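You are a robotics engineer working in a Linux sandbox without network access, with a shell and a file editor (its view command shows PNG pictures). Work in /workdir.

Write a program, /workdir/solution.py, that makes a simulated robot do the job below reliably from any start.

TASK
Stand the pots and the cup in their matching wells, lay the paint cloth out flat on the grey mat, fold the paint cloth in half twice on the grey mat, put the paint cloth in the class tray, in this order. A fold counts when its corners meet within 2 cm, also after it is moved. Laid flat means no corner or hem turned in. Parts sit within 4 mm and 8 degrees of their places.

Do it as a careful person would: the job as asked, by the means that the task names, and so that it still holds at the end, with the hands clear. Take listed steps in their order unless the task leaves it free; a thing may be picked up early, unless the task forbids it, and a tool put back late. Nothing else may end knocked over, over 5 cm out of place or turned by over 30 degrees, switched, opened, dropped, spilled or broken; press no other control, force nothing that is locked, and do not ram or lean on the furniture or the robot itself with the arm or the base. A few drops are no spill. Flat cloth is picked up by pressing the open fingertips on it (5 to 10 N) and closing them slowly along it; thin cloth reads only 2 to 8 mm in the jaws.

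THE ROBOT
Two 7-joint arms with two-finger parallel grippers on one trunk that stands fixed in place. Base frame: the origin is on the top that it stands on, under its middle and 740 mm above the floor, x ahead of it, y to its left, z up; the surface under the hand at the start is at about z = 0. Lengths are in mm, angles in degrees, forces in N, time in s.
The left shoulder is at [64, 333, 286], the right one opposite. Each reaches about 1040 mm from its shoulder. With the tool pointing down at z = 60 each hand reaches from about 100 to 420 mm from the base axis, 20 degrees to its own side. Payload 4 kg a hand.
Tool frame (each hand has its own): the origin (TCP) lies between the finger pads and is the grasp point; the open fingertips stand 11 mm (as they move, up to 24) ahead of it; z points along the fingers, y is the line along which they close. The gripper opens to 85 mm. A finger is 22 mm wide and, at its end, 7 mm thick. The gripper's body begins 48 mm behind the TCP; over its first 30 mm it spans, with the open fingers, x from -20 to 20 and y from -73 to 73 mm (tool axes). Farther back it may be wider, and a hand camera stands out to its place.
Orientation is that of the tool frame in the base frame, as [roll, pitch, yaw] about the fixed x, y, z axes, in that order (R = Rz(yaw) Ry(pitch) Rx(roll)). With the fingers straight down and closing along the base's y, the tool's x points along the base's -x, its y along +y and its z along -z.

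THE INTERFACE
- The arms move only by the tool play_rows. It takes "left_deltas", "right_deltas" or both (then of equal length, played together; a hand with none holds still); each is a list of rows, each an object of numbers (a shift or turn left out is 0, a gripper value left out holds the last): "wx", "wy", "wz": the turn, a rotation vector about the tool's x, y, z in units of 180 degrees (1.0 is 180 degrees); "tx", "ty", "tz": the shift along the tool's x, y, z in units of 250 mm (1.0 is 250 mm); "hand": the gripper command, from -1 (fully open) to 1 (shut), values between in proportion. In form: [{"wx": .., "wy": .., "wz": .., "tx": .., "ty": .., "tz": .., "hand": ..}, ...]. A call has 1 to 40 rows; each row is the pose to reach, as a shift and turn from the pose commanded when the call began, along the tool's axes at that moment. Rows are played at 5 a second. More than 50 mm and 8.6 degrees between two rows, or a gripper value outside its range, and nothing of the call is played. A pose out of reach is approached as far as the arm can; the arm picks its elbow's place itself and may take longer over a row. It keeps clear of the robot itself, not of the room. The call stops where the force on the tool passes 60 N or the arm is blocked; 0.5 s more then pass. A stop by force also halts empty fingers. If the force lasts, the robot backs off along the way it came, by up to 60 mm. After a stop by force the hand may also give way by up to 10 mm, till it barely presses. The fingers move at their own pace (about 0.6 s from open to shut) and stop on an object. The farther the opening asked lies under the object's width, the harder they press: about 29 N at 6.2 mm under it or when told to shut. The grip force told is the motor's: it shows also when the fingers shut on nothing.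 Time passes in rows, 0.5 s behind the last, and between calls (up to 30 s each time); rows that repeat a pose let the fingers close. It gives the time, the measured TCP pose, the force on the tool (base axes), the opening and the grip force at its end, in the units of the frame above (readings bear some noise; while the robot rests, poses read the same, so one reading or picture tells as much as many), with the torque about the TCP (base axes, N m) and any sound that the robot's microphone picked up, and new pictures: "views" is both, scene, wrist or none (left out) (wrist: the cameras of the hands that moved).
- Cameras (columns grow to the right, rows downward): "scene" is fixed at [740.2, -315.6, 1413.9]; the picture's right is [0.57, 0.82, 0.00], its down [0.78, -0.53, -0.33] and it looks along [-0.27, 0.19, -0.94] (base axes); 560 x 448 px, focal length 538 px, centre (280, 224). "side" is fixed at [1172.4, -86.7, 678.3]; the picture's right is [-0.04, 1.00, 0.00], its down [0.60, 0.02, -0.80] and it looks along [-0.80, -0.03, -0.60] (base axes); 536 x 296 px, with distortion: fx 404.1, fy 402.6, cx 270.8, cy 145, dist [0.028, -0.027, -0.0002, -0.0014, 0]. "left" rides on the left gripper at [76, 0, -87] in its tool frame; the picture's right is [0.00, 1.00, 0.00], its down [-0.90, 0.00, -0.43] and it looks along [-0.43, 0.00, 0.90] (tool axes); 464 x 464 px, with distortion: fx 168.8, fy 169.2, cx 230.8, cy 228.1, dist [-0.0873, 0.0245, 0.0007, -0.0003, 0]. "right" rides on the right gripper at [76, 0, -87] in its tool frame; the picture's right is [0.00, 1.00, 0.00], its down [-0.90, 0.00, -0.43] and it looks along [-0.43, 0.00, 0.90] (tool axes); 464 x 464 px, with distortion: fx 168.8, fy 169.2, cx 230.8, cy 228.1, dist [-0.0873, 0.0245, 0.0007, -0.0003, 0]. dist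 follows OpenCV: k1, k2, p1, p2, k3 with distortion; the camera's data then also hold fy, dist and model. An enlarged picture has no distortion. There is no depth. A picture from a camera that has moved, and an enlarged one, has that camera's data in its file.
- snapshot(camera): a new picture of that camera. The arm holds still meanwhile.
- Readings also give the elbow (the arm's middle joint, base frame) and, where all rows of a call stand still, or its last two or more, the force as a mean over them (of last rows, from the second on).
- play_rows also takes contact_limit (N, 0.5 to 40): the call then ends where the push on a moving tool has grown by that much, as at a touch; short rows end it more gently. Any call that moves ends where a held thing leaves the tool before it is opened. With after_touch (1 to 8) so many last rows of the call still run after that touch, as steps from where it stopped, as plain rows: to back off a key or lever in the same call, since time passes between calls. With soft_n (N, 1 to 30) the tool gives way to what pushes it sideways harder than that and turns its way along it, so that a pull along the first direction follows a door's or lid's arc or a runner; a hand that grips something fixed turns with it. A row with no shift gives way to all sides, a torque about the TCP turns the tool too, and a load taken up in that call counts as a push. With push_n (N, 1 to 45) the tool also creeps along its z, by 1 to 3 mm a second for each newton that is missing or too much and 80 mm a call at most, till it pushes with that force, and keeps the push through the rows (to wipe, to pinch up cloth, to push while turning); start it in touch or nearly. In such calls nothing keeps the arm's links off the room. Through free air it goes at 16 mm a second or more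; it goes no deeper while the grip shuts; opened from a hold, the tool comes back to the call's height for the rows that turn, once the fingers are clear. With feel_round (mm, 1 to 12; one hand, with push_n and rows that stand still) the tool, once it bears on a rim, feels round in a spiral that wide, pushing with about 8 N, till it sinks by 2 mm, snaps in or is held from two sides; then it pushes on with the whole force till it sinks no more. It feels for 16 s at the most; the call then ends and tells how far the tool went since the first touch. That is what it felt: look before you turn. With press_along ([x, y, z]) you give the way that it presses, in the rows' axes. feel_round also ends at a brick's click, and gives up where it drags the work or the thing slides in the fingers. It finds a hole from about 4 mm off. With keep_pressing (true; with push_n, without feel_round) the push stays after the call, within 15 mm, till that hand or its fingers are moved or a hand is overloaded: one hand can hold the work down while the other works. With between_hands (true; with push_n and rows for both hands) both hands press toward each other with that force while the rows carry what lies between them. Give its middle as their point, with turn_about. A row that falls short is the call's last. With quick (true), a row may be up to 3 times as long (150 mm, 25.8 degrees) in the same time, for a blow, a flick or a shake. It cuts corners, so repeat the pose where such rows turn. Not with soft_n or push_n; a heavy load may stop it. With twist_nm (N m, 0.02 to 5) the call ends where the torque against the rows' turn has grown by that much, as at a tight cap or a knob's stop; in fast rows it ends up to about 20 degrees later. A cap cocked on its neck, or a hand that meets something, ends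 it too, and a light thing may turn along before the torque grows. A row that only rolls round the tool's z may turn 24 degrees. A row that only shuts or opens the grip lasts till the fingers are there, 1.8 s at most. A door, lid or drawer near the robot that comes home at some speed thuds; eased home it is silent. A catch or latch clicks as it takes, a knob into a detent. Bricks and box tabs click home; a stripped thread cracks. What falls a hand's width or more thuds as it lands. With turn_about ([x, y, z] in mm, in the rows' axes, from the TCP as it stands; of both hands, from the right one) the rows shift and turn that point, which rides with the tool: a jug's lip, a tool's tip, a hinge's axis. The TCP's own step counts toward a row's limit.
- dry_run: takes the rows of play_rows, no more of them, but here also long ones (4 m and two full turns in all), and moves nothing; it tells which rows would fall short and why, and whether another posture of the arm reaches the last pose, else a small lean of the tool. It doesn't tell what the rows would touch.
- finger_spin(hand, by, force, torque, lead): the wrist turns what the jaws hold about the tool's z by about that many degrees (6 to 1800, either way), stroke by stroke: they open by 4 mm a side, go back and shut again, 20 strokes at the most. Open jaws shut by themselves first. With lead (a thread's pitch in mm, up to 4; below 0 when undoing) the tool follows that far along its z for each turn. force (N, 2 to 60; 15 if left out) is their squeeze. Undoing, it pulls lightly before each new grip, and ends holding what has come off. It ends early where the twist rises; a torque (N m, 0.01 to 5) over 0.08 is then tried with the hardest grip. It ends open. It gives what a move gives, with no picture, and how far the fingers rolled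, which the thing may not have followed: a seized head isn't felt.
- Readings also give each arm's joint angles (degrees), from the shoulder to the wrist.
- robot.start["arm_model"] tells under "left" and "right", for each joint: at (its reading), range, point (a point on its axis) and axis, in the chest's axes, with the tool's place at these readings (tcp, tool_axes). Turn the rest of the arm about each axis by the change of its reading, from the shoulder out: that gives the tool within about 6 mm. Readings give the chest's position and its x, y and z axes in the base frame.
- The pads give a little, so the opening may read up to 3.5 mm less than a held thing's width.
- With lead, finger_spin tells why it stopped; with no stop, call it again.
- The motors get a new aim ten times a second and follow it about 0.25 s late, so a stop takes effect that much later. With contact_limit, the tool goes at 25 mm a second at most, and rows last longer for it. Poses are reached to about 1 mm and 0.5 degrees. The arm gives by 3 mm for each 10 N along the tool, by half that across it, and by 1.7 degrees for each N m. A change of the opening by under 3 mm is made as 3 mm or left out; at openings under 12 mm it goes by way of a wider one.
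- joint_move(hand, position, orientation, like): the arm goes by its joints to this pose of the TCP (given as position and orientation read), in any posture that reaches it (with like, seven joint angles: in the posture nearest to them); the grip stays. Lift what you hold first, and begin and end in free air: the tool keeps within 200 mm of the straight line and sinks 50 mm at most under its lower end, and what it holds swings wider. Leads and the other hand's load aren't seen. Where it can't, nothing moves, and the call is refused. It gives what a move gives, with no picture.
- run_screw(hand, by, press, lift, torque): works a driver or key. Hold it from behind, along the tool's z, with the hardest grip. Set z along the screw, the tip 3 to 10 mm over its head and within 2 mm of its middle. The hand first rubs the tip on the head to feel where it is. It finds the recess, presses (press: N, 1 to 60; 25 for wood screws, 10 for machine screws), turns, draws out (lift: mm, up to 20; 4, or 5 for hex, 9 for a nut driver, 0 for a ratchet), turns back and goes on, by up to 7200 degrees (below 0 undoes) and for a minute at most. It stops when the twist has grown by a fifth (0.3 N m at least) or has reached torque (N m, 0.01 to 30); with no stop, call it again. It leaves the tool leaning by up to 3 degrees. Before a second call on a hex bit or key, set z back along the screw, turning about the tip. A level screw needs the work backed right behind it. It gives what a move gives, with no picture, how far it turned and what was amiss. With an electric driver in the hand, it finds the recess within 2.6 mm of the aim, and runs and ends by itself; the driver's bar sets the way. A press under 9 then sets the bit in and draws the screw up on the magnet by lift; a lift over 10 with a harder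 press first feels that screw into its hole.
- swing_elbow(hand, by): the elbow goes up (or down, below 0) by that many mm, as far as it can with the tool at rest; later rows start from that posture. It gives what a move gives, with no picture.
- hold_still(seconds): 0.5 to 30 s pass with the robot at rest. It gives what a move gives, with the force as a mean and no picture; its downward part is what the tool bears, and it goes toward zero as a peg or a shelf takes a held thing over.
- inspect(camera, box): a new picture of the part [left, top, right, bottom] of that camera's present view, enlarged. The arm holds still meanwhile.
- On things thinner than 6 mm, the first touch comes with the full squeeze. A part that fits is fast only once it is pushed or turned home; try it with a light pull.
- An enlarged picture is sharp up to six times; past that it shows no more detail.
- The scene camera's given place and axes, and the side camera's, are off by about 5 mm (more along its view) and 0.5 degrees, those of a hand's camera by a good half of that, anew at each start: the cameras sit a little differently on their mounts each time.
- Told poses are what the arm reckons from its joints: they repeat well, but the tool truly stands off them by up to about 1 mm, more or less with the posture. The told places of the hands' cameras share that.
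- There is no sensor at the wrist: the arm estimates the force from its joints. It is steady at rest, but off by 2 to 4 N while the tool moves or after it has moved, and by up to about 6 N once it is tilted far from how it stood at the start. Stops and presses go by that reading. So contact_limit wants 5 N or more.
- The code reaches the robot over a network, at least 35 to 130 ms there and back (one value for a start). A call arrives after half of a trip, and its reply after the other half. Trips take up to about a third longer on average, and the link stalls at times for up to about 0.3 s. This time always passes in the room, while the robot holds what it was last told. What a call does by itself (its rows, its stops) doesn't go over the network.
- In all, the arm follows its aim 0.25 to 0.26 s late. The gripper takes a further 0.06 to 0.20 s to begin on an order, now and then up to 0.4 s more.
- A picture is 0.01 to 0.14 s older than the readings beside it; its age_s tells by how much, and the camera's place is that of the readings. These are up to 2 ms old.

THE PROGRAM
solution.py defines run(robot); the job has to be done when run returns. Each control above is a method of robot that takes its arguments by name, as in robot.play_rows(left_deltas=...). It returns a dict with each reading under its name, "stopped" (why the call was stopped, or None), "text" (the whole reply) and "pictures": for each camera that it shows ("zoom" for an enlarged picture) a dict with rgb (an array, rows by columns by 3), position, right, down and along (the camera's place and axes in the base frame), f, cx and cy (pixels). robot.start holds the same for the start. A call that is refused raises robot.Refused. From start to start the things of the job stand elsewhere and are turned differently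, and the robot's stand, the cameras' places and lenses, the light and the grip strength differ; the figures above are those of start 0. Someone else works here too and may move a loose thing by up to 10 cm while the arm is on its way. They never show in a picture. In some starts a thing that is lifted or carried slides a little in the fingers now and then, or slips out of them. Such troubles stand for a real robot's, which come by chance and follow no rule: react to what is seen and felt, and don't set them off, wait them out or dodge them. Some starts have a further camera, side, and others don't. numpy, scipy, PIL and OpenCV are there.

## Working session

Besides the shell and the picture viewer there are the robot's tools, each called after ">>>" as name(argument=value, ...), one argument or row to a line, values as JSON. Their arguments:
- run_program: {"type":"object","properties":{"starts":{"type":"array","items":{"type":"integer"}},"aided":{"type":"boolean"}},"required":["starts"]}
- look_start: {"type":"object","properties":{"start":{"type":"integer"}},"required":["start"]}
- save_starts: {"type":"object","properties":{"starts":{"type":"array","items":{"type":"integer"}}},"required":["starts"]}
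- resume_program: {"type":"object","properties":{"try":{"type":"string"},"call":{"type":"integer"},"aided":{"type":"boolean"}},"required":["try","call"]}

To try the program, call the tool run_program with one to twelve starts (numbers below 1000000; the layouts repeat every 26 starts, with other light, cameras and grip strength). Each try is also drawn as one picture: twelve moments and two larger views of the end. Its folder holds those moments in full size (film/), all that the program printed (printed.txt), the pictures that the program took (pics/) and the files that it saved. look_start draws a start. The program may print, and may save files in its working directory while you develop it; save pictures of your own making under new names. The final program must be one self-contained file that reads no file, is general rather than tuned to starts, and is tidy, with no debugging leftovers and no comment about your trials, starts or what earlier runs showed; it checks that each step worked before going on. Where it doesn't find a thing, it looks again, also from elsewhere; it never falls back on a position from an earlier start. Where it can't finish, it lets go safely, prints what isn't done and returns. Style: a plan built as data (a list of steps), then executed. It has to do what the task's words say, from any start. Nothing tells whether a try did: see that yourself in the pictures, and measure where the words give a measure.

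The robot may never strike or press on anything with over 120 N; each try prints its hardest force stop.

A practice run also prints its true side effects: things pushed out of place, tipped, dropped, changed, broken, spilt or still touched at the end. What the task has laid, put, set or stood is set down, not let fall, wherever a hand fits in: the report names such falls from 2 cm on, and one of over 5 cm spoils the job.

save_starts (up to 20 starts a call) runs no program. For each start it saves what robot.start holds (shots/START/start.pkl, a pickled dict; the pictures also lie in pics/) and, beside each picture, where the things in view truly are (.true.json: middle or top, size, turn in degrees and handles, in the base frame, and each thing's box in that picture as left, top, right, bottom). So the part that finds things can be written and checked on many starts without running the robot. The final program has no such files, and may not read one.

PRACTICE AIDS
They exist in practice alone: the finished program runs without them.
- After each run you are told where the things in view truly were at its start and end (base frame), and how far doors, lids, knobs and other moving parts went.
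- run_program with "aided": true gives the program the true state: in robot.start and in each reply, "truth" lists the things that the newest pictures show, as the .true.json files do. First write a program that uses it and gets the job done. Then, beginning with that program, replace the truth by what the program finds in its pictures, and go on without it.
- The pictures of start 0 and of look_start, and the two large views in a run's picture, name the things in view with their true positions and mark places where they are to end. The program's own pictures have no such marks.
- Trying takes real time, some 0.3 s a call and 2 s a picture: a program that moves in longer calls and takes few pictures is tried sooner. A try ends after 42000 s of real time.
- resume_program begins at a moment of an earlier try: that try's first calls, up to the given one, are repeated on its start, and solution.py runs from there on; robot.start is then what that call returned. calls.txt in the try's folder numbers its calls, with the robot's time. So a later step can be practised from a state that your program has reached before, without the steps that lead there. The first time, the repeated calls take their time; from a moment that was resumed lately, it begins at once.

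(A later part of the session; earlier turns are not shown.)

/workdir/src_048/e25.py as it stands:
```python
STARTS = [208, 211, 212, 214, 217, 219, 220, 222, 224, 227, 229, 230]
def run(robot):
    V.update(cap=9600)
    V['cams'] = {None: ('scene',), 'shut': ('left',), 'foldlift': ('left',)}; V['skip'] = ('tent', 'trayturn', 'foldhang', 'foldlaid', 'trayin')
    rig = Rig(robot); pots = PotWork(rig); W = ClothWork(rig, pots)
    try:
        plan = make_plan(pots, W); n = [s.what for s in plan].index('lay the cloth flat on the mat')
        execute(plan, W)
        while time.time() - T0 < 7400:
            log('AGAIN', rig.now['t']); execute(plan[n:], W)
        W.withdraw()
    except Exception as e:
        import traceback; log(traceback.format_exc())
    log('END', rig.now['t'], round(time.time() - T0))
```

```bash
cd /workdir && cat src/g_work.py
```

```text
HEM_INSET, RIDGE_INSET, TIP_INSET = 15.0, 44.0, 48.0
OVERHANG, MAT_MARGIN = 10.0, 28.0
OUTWARD = {"left": np.array([0.0, 1.0]), "right": np.array([0.0, -1.0])}
AHEAD = np.array([1.0, 0.0])
KITE_HANG, WIDEST_SPAN = 425.0, 440.0
ONE_LAYER = 3.4
SCOOP = 28.0
MEETING = 19.5
PATIENCE = 2400.0

Span = collections.namedtuple("Span", "bias length limit")
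SPANS = {"long": Span(0.0, LONG - 2 * HEM_INSET, LONG - 5), "short": Span(90.0, SHORT - 2 * HEM_INSET, SHORT - 5),
         "diagonal": Span(10.0, 360.0, WIDEST_SPAN)}
Fold = collections.namedtuple("Fold", "width length doubled insets reach slack")
FIRST_FOLD = Fold(SHORT, LONG, False, (14.0, 14.0), 510.0, (18.0, 11.0))
SECOND_FOLD = Fold(LONG, SHORT / 2, True, (15.0, 20.0), 640.0, (MEETING, MEETING))


def corner_pinch(corner, span=SPANS["long"]):
    """A pinch at a corner that makes a pleat along one of its hems and keeps off its very tip."""
    if not corner.side:
        return Pinch(corner.place(TIP_INSET, 0), corner.course)
    if span.bias < 45:
        return Pinch(corner.place(HEM_INSET, RIDGE_INSET), corner.course + 90)
    return Pinch(corner.place(RIDGE_INSET, HEM_INSET), corner.course)


def trailing(points, course, length=130.0):
    """The points, each with the turn that cloth of this course makes as it is trailed through them."""
    path, turn = [(points[0], 0.0)], 0.0
    for start, end in zip(points, points[1:]):
        askew = math.radians(wrap(heading(end - start) - course - turn))
        turn += math.degrees(askew - 2 * math.atan(math.tan(askew / 2) * math.exp(-norm((end - start)[:2]) / length)))
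        path.append((end, turn))
    return path


class ClothWork:
    """Lays the cloth flat, folds it twice and puts it in the tray.

    The table's far edge serves as a smoother: a corner that hangs over it and is drawn back can't turn in."""

    def __init__(self, rig, pots):
        self.rig, self.pots, self.hands = rig, pots, ClothHands(rig)
        self.mat = None
        self.place = None
        self.laid = None
        self.depth = SHORT
        self.swept = AHEAD
        self.missed = []
        self.grips = {}
        self.repairs = 0
        self.stacked = False
        self.hangs_short = False
        self.sighted = None
        self.quad = None

    def note_tray(self):
        self.hands.tray, self.hands.posts = self.pots.tray, np.vstack([ROBOT_POSTS, self.pots.posts(None)[2:]])

    def find_mat(self):
        self.place = self.pots.cloth[:, :2].mean(axis=0)
        self.note_tray()
        rough = find_mat(self.rig.view("scene"))
        centre = rough.centre if rough else np.array([400.0, 100.0])
        for hand, shift in (("right", (140, -40)), ("right", (200, -150)), ("left", (140, 40))):
            self.hands.hover(hand, centre + shift, 400)
            self.mat = find_mat(self.rig.view(hand))
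            log("MAT", self.mat)  #D
            if self.mat and self.mat.edge:
                return
        raise Trouble("the grey mat and the table's edge weren't found")

    def lane(self, leeway):
        """The y at which both hands work best, at most this far from the mat's middle."""
        return float(np.clip(0, self.mat.centre[1] - leeway, self.mat.centre[1] + leeway))

    @property
    def middle(self):
        return self.lane(45)

    def on_mat(self, quad):
        return bool((np.abs(quad - self.mat.centre) < MAT_SIZE / 2).all())

    def on_table(self, xy):
        """Whether both fingers of a pinch at this place find the table under them."""
        return xy[0] < self.mat.edge - 35 and xy[1] > self.pots.tray.centre[1] - 90

    def sight(self, hand, place, radius, height=1.0):
        sight = ClothSight(self.hands.look(hand, place, radius), place, radius + 40, height, self.pots.tray.holds(place))
        report(self, sight, hand)  #D
        return sight

    def find_cloth(self, radius=290.0, height=1.0):
        """A sight of the whole cloth: where it was left, or else anywhere on the table."""
        for place in np.array([self.place, self.mat.centre, (280, -330), (480, -330), (300, 330), (230, 0)], float):
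            sight = self.sight("right" if place[1] < 300 else "left", place, radius, height)
            if sight.centre is not None and (sight.cut_off or norm(sight.centre - place) > 0.4 * radius):
                sight = self.sight("right" if sight.centre[1] < 300 else "left", sight.centre, radius, height)
            if sight.centre is not None:
                self.place = sight.centre
                return sight
        raise Trouble("the cloth wasn't found")

    def doubt(self, corner):
        """What speaks against pinching at a corner."""
        return 200 * (1 - corner.sure) + 70 * sum(norm(corner.xy - xy) < 30 for xy in self.missed[1:])

    def take(self, plan, corners):
        """Pinches as planned and notes how each corner sits in its hand, and how good a hold that is."""
        for hand, corner in corners.items():
            self.grips[hand] = corner._replace(course=corner.course - plan.poses[hand].yaw)
            self.missed.append(corner.xy)
        self.hands.pinch(plan)
        self.missed, self.laid = [], None
        for hand in self.hands.held:
            flaw = 0.3 * (self.rig.gap(hand) > ONE_LAYER) if hand in corners else 0.15
            self.grips[hand] = self.grips[hand]._replace(score=self.grips[hand].score - flaw)

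    def in_hand(self, hand):
        """The corner that a hand holds, as it is turned now."""
        grip = self.grips[hand]
        return grip._replace(xy=self.hands.tip(hand)[:2], course=grip.course + self.rig.pose(hand).yaw)

    @property
    def keeper(self):
        """The hand with the better hold."""
        return max(self.hands.held, key=lambda hand: self.grips[hand].score)

    def trail_moves(self, hand, corner, pinches, start, cost=0.0):
        """Moves that let the cloth hang by one corner beyond the table's edge and trail it onto the mat.

        Cloth that hangs short is trailed low, so that its far end comes to lie well away from the hand."""
        side = OUTWARD[hand][1]
        length, low = (310, 35) if self.hangs_short else (375, 150)
        lane = self.middle + 50 if hand == "right" else max(-50, self.mat.centre[1] - 170)
        twists = (0,) if pinches else (0, 50, -50, 100, -100, 160, -160)
        for veer, pull, lap, twist in itertools.product((20, 10, 0), (0, 110, 220, 330), (-360, 0, 360), twists):
            way = along(180 - side * veer)
            brink = np.array([self.mat.edge + 80, lane])
            end = brink + way * (length + (brink[0] - self.mat.far + 10) / -way[0])
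            turn = wrap(heading(-way) - corner.side * 30 - corner.course) + lap + twist
            middle = np.array([self.mat.centre[0], brink[1]])
            high = KITE_HANG + 65
            trail = [at(middle, high), at(brink, high), at(brink, low), at((brink + end) / 2, low), at(end, low)]
            over = start[:2] + pull * unit(middle - start[:2])
            path = [(at(start, start[2] + 40), 0), (at(start[:2] + (over - start[:2]) / 3, max(start[2] + 40, 220)), 0),
                    (at(over, high), turn / 3)] + [(point, turn) for point in trail]
            if abs(turn) < 270:
                effort = 0.4 * (20 - veer) + 0.03 * pull + 0.08 * abs(turn) + 0.5 * abs(twist)
                yield Move(cost + effort, pinches, {hand: path}, (corner, way))

    def trail(self, plan):
        self.hands.carry(plan, 0, 1, speed=100)
        self.hands.carry(plan, 1, 5, rest=2)
        self.hands.carry(plan, 5, speed=160)
        (hand,) = plan.ways
        self.place = self.hands.tip(hand)[:2] - (190 if self.hangs_short else 240) * plan.move.note[1]
        self.laid = "trailed"

    def take_corner(self, sight):
        """Trails the cloth by an open corner, or else by what sticks out most, so that a far corner comes to lie open.

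        A stack would stay folded if it were held by its corners: it is taken lightly by the middle of its top layer."""
        corners, moves, self.hangs_short = sight.corners[:3] + sight.tips()[:5], [], self.stacked
        if self.stacked:
            corners = [Corner(sight.middle - TIP_INSET * along(course), course, 0, 0.0, 1.0) for course in range(0, 360, 45)]
        for corner, span, hand in itertools.product(corners, ("long", "short"), HANDS):
            pinch = corner_pinch(corner, SPANS[span])._replace(force=5.0 if self.stacked else 8.0)
            if (corner.side or span == "long") and self.on_table(pinch.xy):
                cost = self.doubt(corner) + 40 * (span == "short")
                moves += self.trail_moves(hand, corner, {hand: pinch}, at(pinch.xy, 0), cost)
        self.stacked = False
        plan = self.hands.plan(moves)
        self.take(plan, {hand: plan.move.note[0] for hand in plan.poses})
        self.stacked = self.rig.gap(self.keeper) > 2 * ONE_LAYER
        self.trail(plan)

    def trail_again(self):
        """Lets the cloth hang from the better hold alone and trails it onto the mat."""
        keeper = self.keeper
        if other(keeper) in self.hands.held:
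            self.hands.release([other(keeper)])
        self.hands.go(self.hands.approach({}))
        self.trail(self.hands.plan(self.trail_moves(keeper, self.in_hand(keeper), {}, self.hands.tip(keeper))))

    def drape(self, span, end, low=12.0, way=AHEAD):
        """Each hand's points that sweep cloth, held taut over this span, that way over the mat as far as x = end."""
        hang = 345.0 if span < 300 else 226.0 if span < 390 else 200.0
        sweep = [(1.25 * hang + 60, hang + 22), (1.05 * hang, hang - 3), (0.7 * hang, 0.88 * hang),
                 (0.35 * hang, 0.62 * hang), (0.13 * hang, 0.3 * hang), (0, low)]
        line = [(np.clip(end - back * way[0], 260, self.mat.edge + 20), self.middle, z) for back, z in sweep]
        return {hand: [point + at(OUTWARD[hand] * span / 2, 0) for point in line] for hand in HANDS}

    def spread_moves(self, corners, kind, cost):
        """Moves that pinch these corners and hold the cloth up between both hands.

        One hand rises first, so that no part of the cloth stays lying across the line between them."""
        span = SPANS[kind]
        pinches = {hand: corner_pinch(corner, span) for hand, corner in corners.items()}
        if not all(self.on_table(pinch.xy) for pinch in pinches.values()):
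            return
        grips = {hand: corners.get(hand) or self.in_hand(hand) for hand in HANDS}
        starts = {hand: at(pinches[hand].xy, 0) if hand in pinches else self.hands.tip(hand) for hand in HANDS}
        near = min(norm(starts["left"] - starts["right"]) - 10, span.length - 25)
        drape = self.drape(span.length, self.mat.edge + OVERHANG)
        first = max(HANDS, key=lambda hand: grips[hand].score - (hand in pinches))
        twists = [(0,) if hand in pinches and grips[hand].side else (0, 35, -35, 70, -70) for hand in HANDS]
        for laps, twist in itertools.product(itertools.product((0, -360, 360), repeat=2), itertools.product(*twists)):
            turns = {hand: wrap(heading(-OUTWARD[hand]) - grips[hand].side * span.bias - grips[hand].course) + lap + by
                     for hand, lap, by in zip(HANDS, laps, twist)}
            if max(map(abs, turns.values())) < 200:
                paths = {}
                for hand, start in starts.items():
                    high = at((400, self.middle) + OUTWARD[hand] * near / 2, 400 if span.bias > 45 else 340)
                    steep = at((400, self.middle) + OUTWARD[hand] * 70, KITE_HANG - 0.75 * near * (hand != first))
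                    lifted = at(start, max(start[2], 35))
                    paths[hand] = [(lifted, 0), ((lifted + steep) / 2, turns[hand] / 3), (steep, 2 * turns[hand] / 3)]
                    paths[hand] += [(point, turns[hand]) for point in [high] + drape[hand]]
                effort = 0.2 * sum(map(abs, turns.values())) + 1.5 * sum(map(abs, twist))
                yield Move(cost + effort, pinches, paths, (corners, kind))

    def spread(self, moves):
        """Holds the cloth taut between both hands and lays it down; the hand with the better hold keeps it.

        A hem is laid over the table's edge. Anything else would slide off there: it hangs doubled and is swept
        onto the mat in the direction that brings the half with the kept corner's long hem to lie on top."""
        plan = self.hands.plan(moves)
        corners, kind = plan.move.note
        self.take(plan, corners)
        self.hands.carry(plan, 0, 1, speed=100)
        self.hands.carry(plan, 1, 4, speed=170, rest=1)
        self.stacked = self.hangs_short = False
        span = self.hands.stretch(SPANS[kind].limit) - 8
        log("SPAN", kind, round(span + 8), {h: round(self.grips[h].score, 2) for h in HANDS}); peek(self, "hang")  #D
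        keeper, hem = self.keeper, kind != "diagonal" and span > SPANS[kind].length - 30
        if not hem and span < 300:
            return self.trail_again()
        self.swept = AHEAD if hem or self.grips[keeper].side * OUTWARD[keeper][1] >= 0 else -AHEAD
        end = self.mat.edge + OVERHANG if hem else self.mat.far - 180 + 75 * self.swept[0]
        ways = follow({hand: self.rig.pose(hand) for hand in HANDS},
                      {hand: [(point, 0) for point in points]
                       for hand, points in self.drape(span, end, 12 if hem else 35, self.swept).items()})
        if not ways:
            raise NoWay("the hands found no way to lay the cloth down")
        self.hands.go({hand: way[:1] for hand, way in ways.items()}, speed=140, rest=2)
        self.hands.go({hand: way[1:] for hand, way in ways.items()}, speed=130)
        peek(self, "edge")  #D
        self.depth = LONG if span < 300 else SHORT
        self.place = (end, self.middle) - (self.depth / 2 - 25) * self.swept
        self.hands.release([other(keeper)], self.swept, OPEN_WIDE)
        self.laid = "over the edge" if hem else "on the mat"

    def take_hem(self, sight):
        """Spreads the cloth by a hem that lies open from end to end; tells whether there was one.

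        A corner that is turned in is taken along to the table's edge, with either face down in turn."""
        moves = []
        for first, second, length in sight.hems():
            for left, right in ((first, second), (second, first)):
                flips = wrap(heading(sight.centre - left.xy) - heading(right.xy - left.xy)) > 0
                cost = 200 * (2 - left.score - right.score) + 20 * (length == SHORT) + 10 * flips
                if sight.share < 0.85 and length == LONG:
                    cost += 150 + min(left.xy[0], right.xy[0]) - sight.places()[:, 0].min()
                if sight.frame:
                    cost += 300 * (min(left.tip, right.tip) > 0.85) + 150 * (flips != self.repairs % 2)
                kind = "long" if length == LONG else "short"
                moves += self.spread_moves({"left": left, "right": right}, kind, cost)
        self.repairs += bool(sight.frame)
        try:
            self.spread(moves)
        except NoWay:
            if self.hands.held:
                raise
            return False
        return True

    def take_next(self):
        """While one hand keeps its hold, the other takes the far corner of a trail, or of doubled cloth the other end
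        of the long hem, or else what sticks out most. If another hem lies open, both hands are freed for it."""
        keeper, trailed = self.keeper, self.laid == "trailed"
        hand, held = other(keeper), self.hands.tip(keeper)[:2]
        sight = self.sight(hand, self.place, 190 if trailed else 250)
        if self.laid == "over the edge" and sight.share > 0.6:
            return self.draw_back(sight)
        ends = [corner for corner in sight.corners if corner.side == -self.grips[keeper].side
                and 300 < norm(held - corner.xy) < LONG + 15 and abs(wrap(heading(held - corner.xy) - corner.course)) < 22]
        if self.laid == "on the mat":
            if ends and sight.share < 0.78:
                return self.spread([move for end in ends for move in self.spread_moves({hand: end}, "long", self.doubt(end))])
            if sight.share > 0.78 or any(sight.hems()):
                return self.hands.release([keeper], self.swept, OPEN_WIDE)
        corners = [corner for corner in sight.corners + sight.tips()
                   if corner.xy[0] < self.mat.edge - 12 and norm(corner_pinch(corner).xy - held) > 150]
        self.hangs_short = trailed and not corners
        merits = [4 * norm(held - corner.xy) if trailed else -1.5 * corner.xy @ self.swept for corner in corners]
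        moves = []
        for corner, merit in zip(corners, merits):
            cost = self.doubt(corner) + max(max(merits) - merit - 100 * trailed, 0)
            moves += self.spread_moves({hand: corner}, "diagonal", cost)
        return self.spread(moves)

    def draw_back(self, sight):
        """Pins the cloth's near side, lets its held side hang over the table's edge, and draws it onto the mat."""
        keeper, places, ways = self.keeper, sight.places(28), {}
        near = self.mat.far - MAT_MARGIN - self.depth
        for hand in (other(keeper), keeper):
            pin = places[np.argmax(places @ (0.6 * OUTWARD[hand] - AHEAD))] + (6, 0) - 14 * OUTWARD[hand]
            if hand == keeper:
                self.hands.release([keeper], AHEAD, OPEN_WIDE)
            ways[hand] = self.hands.pin(hand, pin, min(near + 34 - pin[0], -90) * AHEAD)
        peek(self, "over")  #D
        self.hands.go(ways, speed=70, rest=1, pressing=True)
        self.hands.unpin()
        self.place = np.array([near + self.depth / 2, sight.centre[1]])

    def free_idle_hands(self):
        """Lifts the hands that hold nothing off the table."""
        self.hands.held = {hand for hand in self.hands.held if self.rig.gap(hand) > 0.35}
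        self.hands.pinning.clear()
        low = [hand for hand in HANDS if hand not in self.hands.held and self.hands.tip(hand)[2] < 60]
        if low:
            self.hands.release(low)

    def let_go(self):
        """Sets down on the mat whatever the hands still hold."""
        self.free_idle_hands()
        tips = {hand: self.hands.tip(hand) for hand in self.hands.held}
        if tips:
            aside = self.hands.approach({})
            if aside:
                self.rig.move(aside)
            middle = np.mean(list(tips.values()), axis=0)
            self.place = np.array([self.mat.centre[0] + 20, self.middle])
            high = KITE_HANG if len(tips) == 1 else 260
            stages = [at(middle, max(middle[2], high)), at(self.place + (90, 0), high), at(self.place - (110, 0), 15)]
            ways = follow({hand: self.rig.pose(hand) for hand in tips},
                          {hand: [(stage + at(tip - middle, 0), 0) for stage in stages] for hand, tip in tips.items()})
            self.rig.move(ways or {hand: self.rig.pose(hand).but(z=60) for hand in tips}, speed=150)
            self.hands.release(list(tips))

    def withdraw(self):
        """Lets go of the cloth and takes both hands out of the way."""
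        self.let_go()
        aside = self.hands.approach({})
        if aside:
            self.rig.move(aside)

    def is_flat(self):
        self.sighted = self.find_cloth()
        self.quad = np.array([corner.xy for corner in self.sighted.frame])
        return self.sighted.lies_flat() and self.on_mat(self.quad)

    def lay_flat(self):
        """Works the cloth from hold to hold till it is seen to lie flat on the mat."""
        mishaps = 0
        for _ in range(100):
            if self.rig.now["t"] > PATIENCE:
                break
            try:
                if not self.hands.held:
                    if self.is_flat():
                        log("FLAT", self.rig.now["t"], self.rig.open)  #D
                        return
                    if self.stacked or not self.take_hem(self.sighted):
                        self.take_corner(self.sighted)
                    mishaps = 0
                elif self.laid:
                    self.take_next()
                    mishaps = 0
                else:
                    self.trail_again()
            except Mishap as mishap:
                log("MISHAP", mishap)  #D
                self.free_idle_hands()
                mishaps += 1
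                if mishaps > 1 or isinstance(mishap, NoWay):
                    self.laid = None
                if mishaps > 2 or self.stacked:
                    self.let_go()
                    mishaps = 0
        raise Trouble("the cloth wouldn't lie flat")

    def fold(self, fold):
        """Pinches the middle of the cloth's first and third side, lifts it so that it hangs doubled beyond the
        table's edge, and draws it onto the mat."""
        self.stacked = True
        ends = (self.quad[[0, 2]] + self.quad[[1, 3]]) / 2
        across = heading(self.quad[1] + self.quad[2] - self.quad[0] - self.quad[3])
        line = unit(ends[1] - ends[0])
        pinches = [Pinch(ends[0] + fold.insets[0] * line, across), Pinch(ends[1] - fold.insets[1] * line, across)]
        if fold.doubled: log("HEM", ends.round(1).tolist(), "true", self.rig.C.round(1).tolist())  #D
        back = -40 * line * fold.doubled
        middle, hang = ends.mean(axis=0) + back, (fold.width - PINCH_GAP) / 2 + 3
        brink, ridge = self.mat.edge + 40, min(self.mat.far - MAT_MARGIN, fold.reach) - hang
        lane = self.lane(120 if fold.doubled else 45)
        points = [np.array([x, lane, z]) for x, z in ((middle[0], hang + 35), (brink, hang + 35), (brink, 35),
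                                                      (ridge + 45, 28), (ridge, 18))]
        moves = []
        for order in (HANDS, HANDS[::-1]):
            turn = wrap(heading(OUTWARD[order[1]]) - heading(line))
            paths = {}
            for hand, pinch in zip(order, pinches):
                offset = pinch.xy + back - middle
                turned = [at(norm(offset) * along(heading(offset) + share * turn), 0) for share in (0.25, 0.5, 0.75, 1)]
                paths[hand] = [(at(middle + offset, z), 0) for z in (30 + 20 * fold.doubled, hang + 35)]
                paths[hand] += [(at(middle, hang + 35) + by, turn * (k + 1) / 4) for k, by in enumerate(turned[:3])]
                paths[hand] += [(point + turned[3], turn) for point in points]
            if abs(turn) < 120 and (turn > 0 or not fold.doubled):
                moves.append(Move(0.2 * abs(turn), dict(zip(order, pinches)), paths))
        plan = self.hands.plan(moves)
        if fold.doubled:
            self.hands.pinch_doubled(plan, next(iter(plan.poses)), back)
        else:
            self.hands.pinch(plan)
        self.hands.carry(plan, 0, 1, speed=80)
        peek(self, "foldlift", at(ends[1] + back, 35), 70)  #D
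        self.hands.carry(plan, 1, 7, speed=130, rest=1)
        peek(self, "foldhang", at((brink, lane), hang / 2 + 35), 0.3 * LONG + 0.2 * fold.length)  #D
        self.hands.carry(plan, 7, speed=100)
        self.place = np.array([ridge + hang - fold.width / 4, lane])
        peek(self, "foldlaid", at(self.place, 10), 0.3 * LONG + 0.2 * fold.length)  #D
        self.hands.release(HANDS, -AHEAD, OPEN_AND_SMOOTH)

    def shows_fold(self, fold, height, inward=AHEAD):
        """Looks at the folded cloth and notes its outline, beginning with the crease, from which the cloth runs inward.
        Tells whether it is the half of what was folded, with the layers' corners meeting."""
        sight = self.find_cloth(math.hypot(fold.length, fold.width / 2) / 2 + 50, height)
        self.quad = min((np.roll(sight.outline(), k, axis=0) for k in range(4)), key=lambda quad: (quad[:2] @ inward).sum())
        excess = sides_of(self.quad) - [fold.length, fold.width / 2] * 2
        filled = sight.share * LONG * SHORT / cv2.contourArea(self.quad.astype(np.float32))
        log("FOLDED excess", excess.round(1), round(sight.share, 3), round(filled, 3), "TRUE", mismatch(self.rig))  #D
        if (excess > fold.slack * 2).any() or excess.min() < -12 or abs(filled - 1) > 0.05:
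            return False
        if fold.doubled: log("EST", round(sight.mismatch(self.quad), 1), getattr(sight, "parts", None))  #D
        return not fold.doubled or sight.mismatch(self.quad) < MEETING

    def fold_once(self):
        self.quad = np.roll(self.quad, 1, axis=0)
        self.fold(FIRST_FOLD)

    def is_folded_once(self):
        return self.shows_fold(FIRST_FOLD, 2) and self.on_mat(self.quad)

    def fold_twice(self):
        self.fold(SECOND_FOLD)

    def is_folded_twice(self):
        return self.shows_fold(SECOND_FOLD, 4) and self.on_mat(self.quad)

    def put_in_tray(self):
        """Takes the middle of the last crease and trails the cloth over the tray's wall into the tray.

        The other hand pins the open corners meanwhile, or the grip would draw the top layer out of place."""
        self.pots.check_tray()
        self.note_tray()
        tray, crease = self.pots.tray, self.quad[:2].mean(axis=0)
        inward = unit(self.quad.mean(axis=0) - crease)
        start, (u, _) = crease + SCOOP * inward, Tray.BAY
        end = SCOOP - norm(self.quad.mean(axis=0) - crease)

        def path(swerve):
            points = [at(start - 8 * inward, 25), at(start + (swerve - 25, -50), 42), at(start + (swerve - 15, -115), 55)]
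            points += [at(tray.place((u, v)), z) for v, z in ((160, 75), (90, 75), (0, 45), (end + 25, 30), (end, 24))]
            return [(at(start + inward, 25), 0.0)] + trailing(points, heading(-inward))

        paths = [path(swerve) for swerve in range(-40, 81, 10)]
        pinch = Pinch(crease + (SCOOP + 4 - PINCH_GAP / 2) * inward, heading(inward), 6.0)
        plan = self.hands.plan([Move(10 * abs(wrap(heading(-inward) + path[-1][1] + 90 - tray.yaw)),
                                     {"right": pinch}, {"right": path}) for path in paths])
        log("TRAYPATH", [(p.round().tolist(), round(t)) for p, t in plan.move.paths["right"]][1:])  #D
        corner = self.quad[3] + 30 * (unit(self.quad[2] - self.quad[3]) - inward)
        self.hands.pin("left", corner, layers=4, lean=22 * OUTWARD["left"])
        self.hands.scoop(plan, inward)
        peek(self, "scooped", at(start, 10), 90)  #D
        self.hands.carry(plan, 0, 1, speed=80)
        peek(self, "traylift", at(start, 10), 90)  #D
        self.hands.unpin()
        self.hands.carry(plan, 1, 4, speed=90)
        peek(self, "trayturn", at(start + (30, -50), 20), 130)  #D
        self.hands.carry(plan, 4, speed=90)
        peek(self, "trayin", at(tray.place((u, 0)), 20), 130)  #D
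        self.hands.release(["right"], along(tray.yaw - 90), OPEN_OVER_WALL)
        self.place = tray.place(Tray.BAY)

    def is_in_tray(self):
        tray = self.pots.tray
        return self.shows_fold(SECOND_FOLD, Tray.FLOOR + 4, tray.axes[1]) and tray.holds(self.quad, 10)
```

```bash
cd /workdir && cat src/g_hands.py src/h_plan.py src/e25.py
```

```text
TIP = tip_ahead(0)
PINCH_GAP = 50.0
LAYER = 1.2
HOVER = 6.0
OPEN = ((0, 0, 20), (0, 1, 45), (0, 2, 45), (8, 8, 45), (14, 25, 45), (14, 60, 45))
OPEN_WIDE = ((0, 0, 20), (0, 1, 60), (0, 2, 60), (8, 8, 60), (14, 25, 60), (14, 60, 60))
OPEN_AND_SMOOTH = ((0, 0, 20), (0, 0, 40), (12, -3, 40), (26, -3, 40), (34, 4, 40), (36, 25, 40), (36, 60, 40))
OPEN_OVER_WALL = ((4, 0, 18), (12, 0, 30), (22, 1, 30), (30, 8, 30), (32, 50, 30))
Pinch = collections.namedtuple("Pinch", "xy across force", defaults=(8.0,))
Move = collections.namedtuple("Move", "cost pinches paths note", defaults=(None,))
Plan = collections.namedtuple("Plan", "cost poses ways move")


def tip_pose(point, yaw, lean):
    pose = Pose((0, 0, 0), yaw, lean)
    return pose.but(p=point - TIP * pose.axes[:, 2])


def tip_of(pose):
    return pose.p + TIP * pose.axes[:, 2]


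def pressed(pose, gap, depth):
    """The pose with the fingertips, at this opening, that much lower than the shut ones were."""
    return pose.shifted((TIP - tip_ahead(gap)) * pose.axes[:, 2] - depth * UP)


def easy(hand, pose):
    """Whether the arm reaches the pose with room to move on in any direction."""
    joints, spare = posture(hand, pose)
    return spare > 9 and joints[3] > 34


def eased(hand, point, yaw, apart=(0.0, 0.0)):
    """The pose with the fingertips at a point that leans as little as the arm's joints allow, or None.

    An upright upper arm lets the elbow wander, so that is worth some more lean."""
    outward, found = unit(point[:2] - SHOULDER[hand][:2]), None
    for lean in sorted(range(-72, 49, 6), key=abs):
        pose = tip_pose(point, yaw, apart + lean * outward)
        if found and abs(lean) > norm(found.lean - apart) + 20:
            break
        if easy(hand, pose):
            if posture(hand, pose)[0][1] > 5:
                return pose
            found = found or pose
    return found


def raised(hand, pose, height=110.0):
    """The pose with the fingertips lifted to at least this height."""
    tip = tip_of(pose)
    return pose if tip[2] > height else eased(hand, at(tip, height), pose.yaw, pose.lean) or pose.but(z=height + TIP)


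def leans_apart(points):
    """How each of two hands that work close together leans away from the other."""
    if len(points) < 2:
        return {hand: np.zeros(2) for hand in points}
    between = (points["left"][:2] - points["right"][:2])
    lean = unit(between) * np.clip((230 - norm(between)) / 6, 0, 20)
    return {"left": lean, "right": -lean}


def follow(starts, paths):
    """Each hand's poses along its path of (fingertip point, turn since the start), or None."""
    ways = {hand: [] for hand in paths}
    for stage in zip(*paths.values()):
        aparts = leans_apart({hand: point for hand, (point, _) in zip(paths, stage)})
        for hand, (point, turn) in zip(paths, stage):
            ways[hand].append(eased(hand, point, starts[hand].yaw + turn, aparts[hand]))
            if ways[hand][-1] is None:
                return None
    return ways


def camera_over(hand, place, height, aside=(0.0, 0.0)):
    """Poses in which the hand's camera looks down on a place, from that far to the side of it."""
    outward = unit(place - SHOULDER[hand][:2])
    slant = unit(aside) * math.degrees(math.atan2(norm(aside), height))
    options = []
    for lean, turn, beyond in itertools.product(range(-40, 31, 10), (180, 130, 230, 90, 270), range(-210, 141, 70)):
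        pose = Pose((0, 0, 0), heading(outward) + turn, slant + lean * outward)
        pose = pose.but(p=at(place + aside + beyond * outward, height) - pose.axes @ CAMERA_ON_TOOL)
        if easy(hand, pose):
            upright = max(10 - posture(hand, pose)[0][1], 0)
            options.append((3 * abs(lean) + 0.2 * abs(turn - 180) + abs(beyond) + 20 * upright, pose))
    return [pose for _, pose in sorted(options, key=lambda option: option[0])]


class ClothHands:
    """Pinches cloth with one hand or both, carries it and lets it go."""

    def __init__(self, rig):
        self.rig = rig
        self.held = set()
        self.pinning = set()
        self.posts = ROBOT_POSTS
        self.tray = None

    def tip(self, hand):
        return tip_of(self.rig.pose(hand))

    def approach(self, goals):
        """Ways through the air to these poses; a hand that is neither sent nor busy goes out of the way."""
        ways = {}
        for hand in set(HANDS) - self.held - self.pinning:
            here, goal = self.rig.pose(hand), goals.get(hand, PARK[hand])
            if hand in goals or norm(here.p - goal.p) > 30:
                lifted = raised(hand, here)
                ways[hand] = [lifted] + swing(hand, lifted, raised(hand, goal)) + [goal]
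        count = max(map(len, ways.values()), default=0)
        return {hand: way[:-1] + way[-1:] * (count + 1 - len(way)) for hand, way in ways.items()}

    def go(self, ways, **options):
        """Moves along the ways; a stop, or cloth that has left the fingers, is a mishap."""
        stopped = ways and self.rig.move(ways, **options)
        lost = {hand for hand in self.held if self.rig.gap(hand) < 0.35}
        self.held -= lost
        if lost or stopped:
            raise Mishap(f"the cloth left the {lost.pop()} hand" if lost else stopped)

    def hover(self, hand, place, height):
        """Brings the hand's camera over a place, clear of the other hand."""
        self.reset_elbows()
        keeper, aside = self.rig.pose(other(hand)), np.zeros(2)
        if other(hand) in self.held:
            aside = unit(place - keeper.p[:2]) * max(230 - norm(place - keeper.p[:2]), 0)
        for pose in camera_over(hand, place, height, aside):
            if other(hand) not in self.held or room_between(pose, keeper) > 50:
                return self.go(self.approach({hand: pose}), gap=FULL_GAP, rest=1, views="wrist")
        raise NoWay("no hand can look at the cloth")

    def look(self, hand, place, radius):
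        self.hover(hand, place, 60 + 1.55 * radius)
        view = self.rig.zoom(hand, place, radius)
        self.reset_elbows()
        return view

    def reset_elbows(self, limit=50):
        """A free arm whose elbow has wandered far to the side goes out of the way and takes it up again."""
        for hand in set(HANDS) - self.held:
            if abs(self.rig.now[hand + "_joint angles"][2]) > limit:
                self.go(self.approach({hand: PARK[hand]}))
                self.rig.reset_elbow(hand, PARK[hand], limit)

    def pinch_pose(self, hand, pinch, yaw, apart):
        """The pose in which both fingertips bear alike, or None."""
        least, ground = apart @ along(yaw), Tray.FLOOR * self.tray.holds(pinch.xy)
        for tilt in sorted(range(-48, 49, 6), key=lambda tilt: abs(tilt - least)):
            point = at(pinch.xy, ground + 11 * abs(math.sin(math.radians(tilt))))
            pose = wound(hand, tip_pose(point, yaw, tilt * along(yaw)))
            if easy(hand, pose) and clearance(pose, PINCH_GAP, self.posts) > 8:
                return pose
        return None

    def plan(self, moves):
        """The easiest of these moves that the robot can play, if need be with its elbows set right."""
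        moves = sorted(moves, key=lambda move: move.cost)
        plan = self.easiest(moves, 0)
        if moves and not plan:
            self.reset_elbows(12)
            plan = self.easiest(moves, 150)
        if not plan:
            raise NoWay("the hands found no way to take the cloth")
        return plan

    def easiest(self, moves, leeway):
        plans = []
        for move in moves:
            if len(plans) >= 6 and move.cost > sorted(plan.cost for plan in plans)[2] + leeway:
                break
            places = {hand: move.pinches[hand].xy if hand in move.pinches else self.tip(hand) for hand in move.paths}
            for sides in itertools.product((-90, 90), repeat=len(move.pinches)):
                poses = {hand: self.pinch_pose(hand, pinch, pinch.across + side, leans_apart(places)[hand])
                         for (hand, pinch), side in zip(move.pinches.items(), sides)}
                starts = {hand: poses.get(hand, self.rig.pose(hand)) for hand in move.paths}
                ways = None if None in poses.values() else follow(starts, move.paths)
                if ways:
                    strain = self.strain({hand: [starts[hand]] + ways[hand] for hand in ways})
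                    plans.append(Plan(move.cost + strain, poses, ways, move))
        failed = collections.Counter()
        for plan in sorted(plans, key=lambda plan: plan.cost):
            start = tuple((hand, *pose.p.round(), round(pose.yaw)) for hand, pose in plan.poses.items())
            if plan.cost < 1000 and failed[start] < (3 if start else 12) and failed.total() < 12:
                log("  plan", len(plans), round(plan.cost), round(plan.move.cost), plan.move.note, {h: (round(p.yaw), p.lean.round().tolist()) for h, p in plan.poses.items()})  #D
                if self.playable(plan):
                    return plan
                failed[start] += 1
        return None

    def playable(self, plan):
        before = self.approach({hand: pose.shifted(45 * UP) for hand, pose in plan.poses.items()})
        counts = [max(map(len, part.values()), default=0) for part in (before, plan.ways)]
        whole = {}
        for hand in {*before, *plan.ways}:
            way = before.get(hand, [self.rig.pose(hand)] * counts[0]) or [self.rig.pose(hand)]
            way = way + [plan.poses.get(hand, way[-1])]
            whole[hand] = way + plan.ways.get(hand, way[-1:] * counts[1])
        count = min(map(len, whole.values()))
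        return self.rig.reachable({hand: way[-count:] for hand, way in whole.items()})

    def strain(self, ways):
        """What speaks against these ways: leans, far turns of the wrists, and hands or arms in each other's way."""
        cost = 0.0
        for hand, way in ways.items():
            cost += norm(way[0].lean) + np.mean([norm(pose.lean) for pose in way]) + norm(way[-1].lean)
            cost += 0.05 * abs(way[0].yaw - self.rig.pose(hand).yaw)
            cost += 0.3 * max(max(-pose.p[1] * np.sign(SHOULDER[hand][1]) + 0.3 * pose.p[2] for pose in way) - 300, 0)
            cost += 0.3 * max(max(abs(pose.yaw - azimuth(hand, pose) - 180) for pose in way) - 120, 0)
        if len(ways) == 2:
            pairs = list(zip(ways["left"], ways["right"]))
            cost += 0.5 * max(max(right.p[1] - left.p[1] + 40 for left, right in pairs), 0)
            room = min(room_between(*pair) for pair in pairs)
            cost += max(50 - room, 0) + 1000 * (room < 8)
        return cost

    def press(self, tracks):
        """Plays rows of (pose, gap) that keep the fingertips on the table."""
        stopped = self.rig.play(tracks, pressing=True)
        if stopped:
            raise Mishap(stopped)

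    def touch_down(self, plan, hovering=None):
        """Sets the open fingertips on the cloth, and eases off where it lies thick.
        Returns how deep each hand must go to press with its pinch's force."""
        self.go(self.approach({hand: pose.shifted(45 * UP) for hand, pose in plan.poses.items()}), gap=PINCH_GAP)
        depths = {hand: -HOVER if hand == hovering else 2 for hand in plan.poses}
        for descent in [(-25, -12, -6, -2, 1, 2, 2, 2)] + [(2, 2)] * 4:
            self.press({hand: [(pressed(pose, PINCH_GAP, min(depth, depths[hand])), PINCH_GAP) for depth in descent]
                        for hand, pose in plan.poses.items()})
            lacks = {hand: pinch.force - self.rig.now[hand + "_ft_force"][2] for hand, pinch in plan.move.pinches.items()}
            if min(lacks.values()) > -5:
                break
            depths = {hand: depth + 0.3 * min(lacks[hand], 0) for hand, depth in depths.items()}
        return {hand: depth + np.clip(0.6 * lacks[hand], -1, 8) for hand, depth in depths.items()}

    def close(self, poses, depths, toward=np.zeros(2)):
        """Closes the fingers slowly, with their tips kept at these depths. The one on the side "toward" stands still."""
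        gaps = (PINCH_GAP, PINCH_GAP, *np.linspace(PINCH_GAP, 13, 7)[1:], 0)
        self.held |= set(poses)
        self.press({hand: [(pressed(pose, gap, depths[hand]).shifted(at(toward * (PINCH_GAP - max(gap, 8)) / 2, 0)), gap)
                           for gap in gaps] for hand, pose in poses.items()})
        log("PINCH", {h: (self.rig.gap(h), round(self.rig.now[h + "_ft_force"][2]), round(depths[h], 1)) for h in poses})  #D
        self.go({})

    def pinch(self, plan):
        """Presses the open fingertips on the cloth and closes them along it."""
        self.close(plan.poses, self.touch_down(plan))

    def pinch_doubled(self, plan, at_crease, back):
        """Pinches doubled cloth at its crease and at its open side.

        There a pinch may leave the lower layer behind. So the crease is pinched first and drawn back, which raises
        both layers between the other hand's fingers."""
        at_hem = other(at_crease)
        crease, hem = plan.poses[at_crease], plan.poses[at_hem]
        self.close({at_crease: crease}, self.touch_down(plan, at_hem))
        shares = (0, 0.25, 0.5, 0.75, 1, 1)
        self.press({at_crease: [(crease.shifted(at(share * back, 20 * min(0.5 + 2 * share, 1))), None) for share in shares],
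                    at_hem: [(pressed(hem, PINCH_GAP, -HOVER).shifted(at(share * back, 0)), PINCH_GAP) for share in shares]})
        peek(self, "tent", at(tip_of(hem)[:2] + back, 12), 45)  #D
        self.close({at_hem: hem.shifted(at(back, 0))}, {at_hem: -HOVER - 2})
        peek(self, "shut", at(tip_of(hem)[:2] + back, 12), 45)  #D

    def scoop(self, plan, inward):
        """Takes all layers of a stack at its crease: one finger holds it down, the other scrapes in under it."""
        poses = {hand: tip_pose(tip_of(pose) + 4.5 * UP, pose.yaw, pose.lean - 6 * inward) for hand, pose in plan.poses.items()}
        self.close(poses, self.touch_down(plan._replace(poses=poses)), inward)

    def carry(self, plan, first, last=None, **options):
        self.go({hand: way[first:last] for hand, way in plan.ways.items()}, **options)

    def stretch(self, limit):
        """Moves the hands apart till the cloth between them is taut; returns their distance."""
        between = self.tip("left") - self.tip("right")
        step = unit(between) * max(limit - norm(between), 2) / 2
        self.rig.move({hand: self.rig.pose(hand).shifted(sign * step) for hand, sign in zip(HANDS, (1, -1))},
                      speed=25, contact_limit=6)
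        self.go({})
        return norm(self.tip("left") - self.tip("right"))

    def release(self, hands, forward=(0.0, 0.0), steps=OPEN):
        """Opens the fingers and tips what they held over to the front, by steps of (forward, up, gap)."""
        self.held -= set(hands)
        self.rig.play({hand: [(self.rig.pose(hand).shifted(at(np.multiply(forward, away), up)), gap)
                              for away, up, gap in steps] for hand in hands})

    def pin(self, hand, place, shift=np.zeros(2), layers=1, lean=np.zeros(2)):
        """Presses the shut fingertips on the cloth; returns the way along which they can draw it by this shift."""
        for turn in (0, 40, -40, 90, -90):
            yaw = wound(hand, Pose(at(place, TIP), self.rig.pose(hand).yaw + turn)).yaw
            way = [eased(hand, at(place + share * shift, layers * LAYER - 3), yaw, lean) for share in (0, 0.5, 1)]
            if None not in way:
                way = [pose.shifted(np.abs(pose.axes[2, :2]) @ (11, 7) * UP) for pose in way]
                self.go(self.approach({hand: way[0].shifted(12 * UP)}), gap=0)
                self.go({hand: way[0]}, speed=25, pressing=True)
                self.pinning.add(hand)
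                return way[1:]
        raise NoWay("the hands found no way to pin the cloth")

    def unpin(self):
        """Lifts the fingertips that pin the cloth."""
        ways = {hand: [self.rig.origin(hand).shifted(up * UP) for up in (10, 50)] for hand in self.pinning}
        self.pinning.clear()
        self.go(ways)


def room_between(left, right):
    """The least room between the two hands."""
    balls = hand_balls(50)
    centres = [pose.p + balls[:, :3] @ pose.axes.T for pose in (left, right)]
    return float((np.linalg.norm(centres[0][:, None] - centres[1], axis=2) - balls[:, 3:] - balls[:, 3]).min())


Step = collections.namedtuple("Step", "what do check builds_on_last", defaults=(None, False))
SETBACKS = 8


def make_plan(pots, cloth):
    """The job's steps. One with no check of its own goes on till it sees that it is done."""
    return [Step("find the tray and its wells", pots.find_wells),
            *[Step(f"stand the {vessel.name} in its well", functools.partial(pots.stand, vessel)) for vessel in VESSELS],
            Step("find the grey mat", cloth.find_mat),
            Step("lay the cloth flat on the mat", cloth.lay_flat),
            Step("fold the cloth once", cloth.fold_once, cloth.is_folded_once, True),
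            Step("fold the cloth a second time", cloth.fold_twice, cloth.is_folded_twice, True),
            Step("put the cloth in the tray", cloth.put_in_tray, cloth.is_in_tray, True),
            Step("see that the pots and the cup still stand in their wells", pots.restand)]


def worked(step, cloth):
    try:
        step.do()
        return step.check is None or step.check()
    except Mishap as mishap:
        log("MISHAP", mishap)  #D
        cloth.let_go()
        return False


def execute(plan, cloth):
    """Does the steps in turn. After a setback it goes back to the last step whose result still holds."""
    index = setbacks = retries = 0
    try:
        while index < len(plan):
            if worked(plan[index], cloth):
                log("DONE", plan[index].what, cloth.rig.now["t"])  #D
                index, retries = index + 1, 0
                continue
            setbacks, retries = setbacks + 1, retries + 1
            log("SETBACK", plan[index].what, cloth.rig.now["t"])  #D
            if setbacks > SETBACKS:
                raise Trouble("too many setbacks")
            while plan[index].builds_on_last and not (retries < 3 and plan[index - 1].check and plan[index - 1].check()):
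                index -= 1
    except (Trouble, Mishap) as trouble:
        print(f"Stopped: {trouble}. Not done:", "; ".join(step.what for step in plan[index:]))
        log("TROUBLE", trouble)  #D


def run(robot):
    rig = Rig(robot)
    pots = PotWork(rig)
    cloth = ClothWork(rig, pots)
    try:  #D
        execute(make_plan(pots, cloth), cloth)
    except Exception:  #D
        import traceback; log(traceback.format_exc())  #D
    cloth.withdraw()
    log("END", rig.now["t"], round(time.time() - T0))  #D
STARTS = [235, 236, 239, 241, 242, 244, 247, 249, 251, 252, 254, 257]
def run(robot):
    V.update(cap=9000)
    V['cams'] = {None: ('scene',), 'shut': ('left',), 'foldlift': ('left',)}; V['skip'] = ('tent', 'trayturn', 'foldhang', 'foldlaid', 'trayin')
    rig = Rig(robot); pots = PotWork(rig); W = ClothWork(rig, pots)
    try:
        plan = make_plan(pots, W); n = [s.what for s in plan].index('lay the cloth flat on the mat')
        execute(plan, W)
        while time.time() - T0 < 6800:
            log('AGAIN', rig.now['t']); execute(plan[n:], W)
        W.withdraw()
    except Exception as e:
        import traceback; log(traceback.format_exc())
    log('END', rig.now['t'], round(time.time() - T0))
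```

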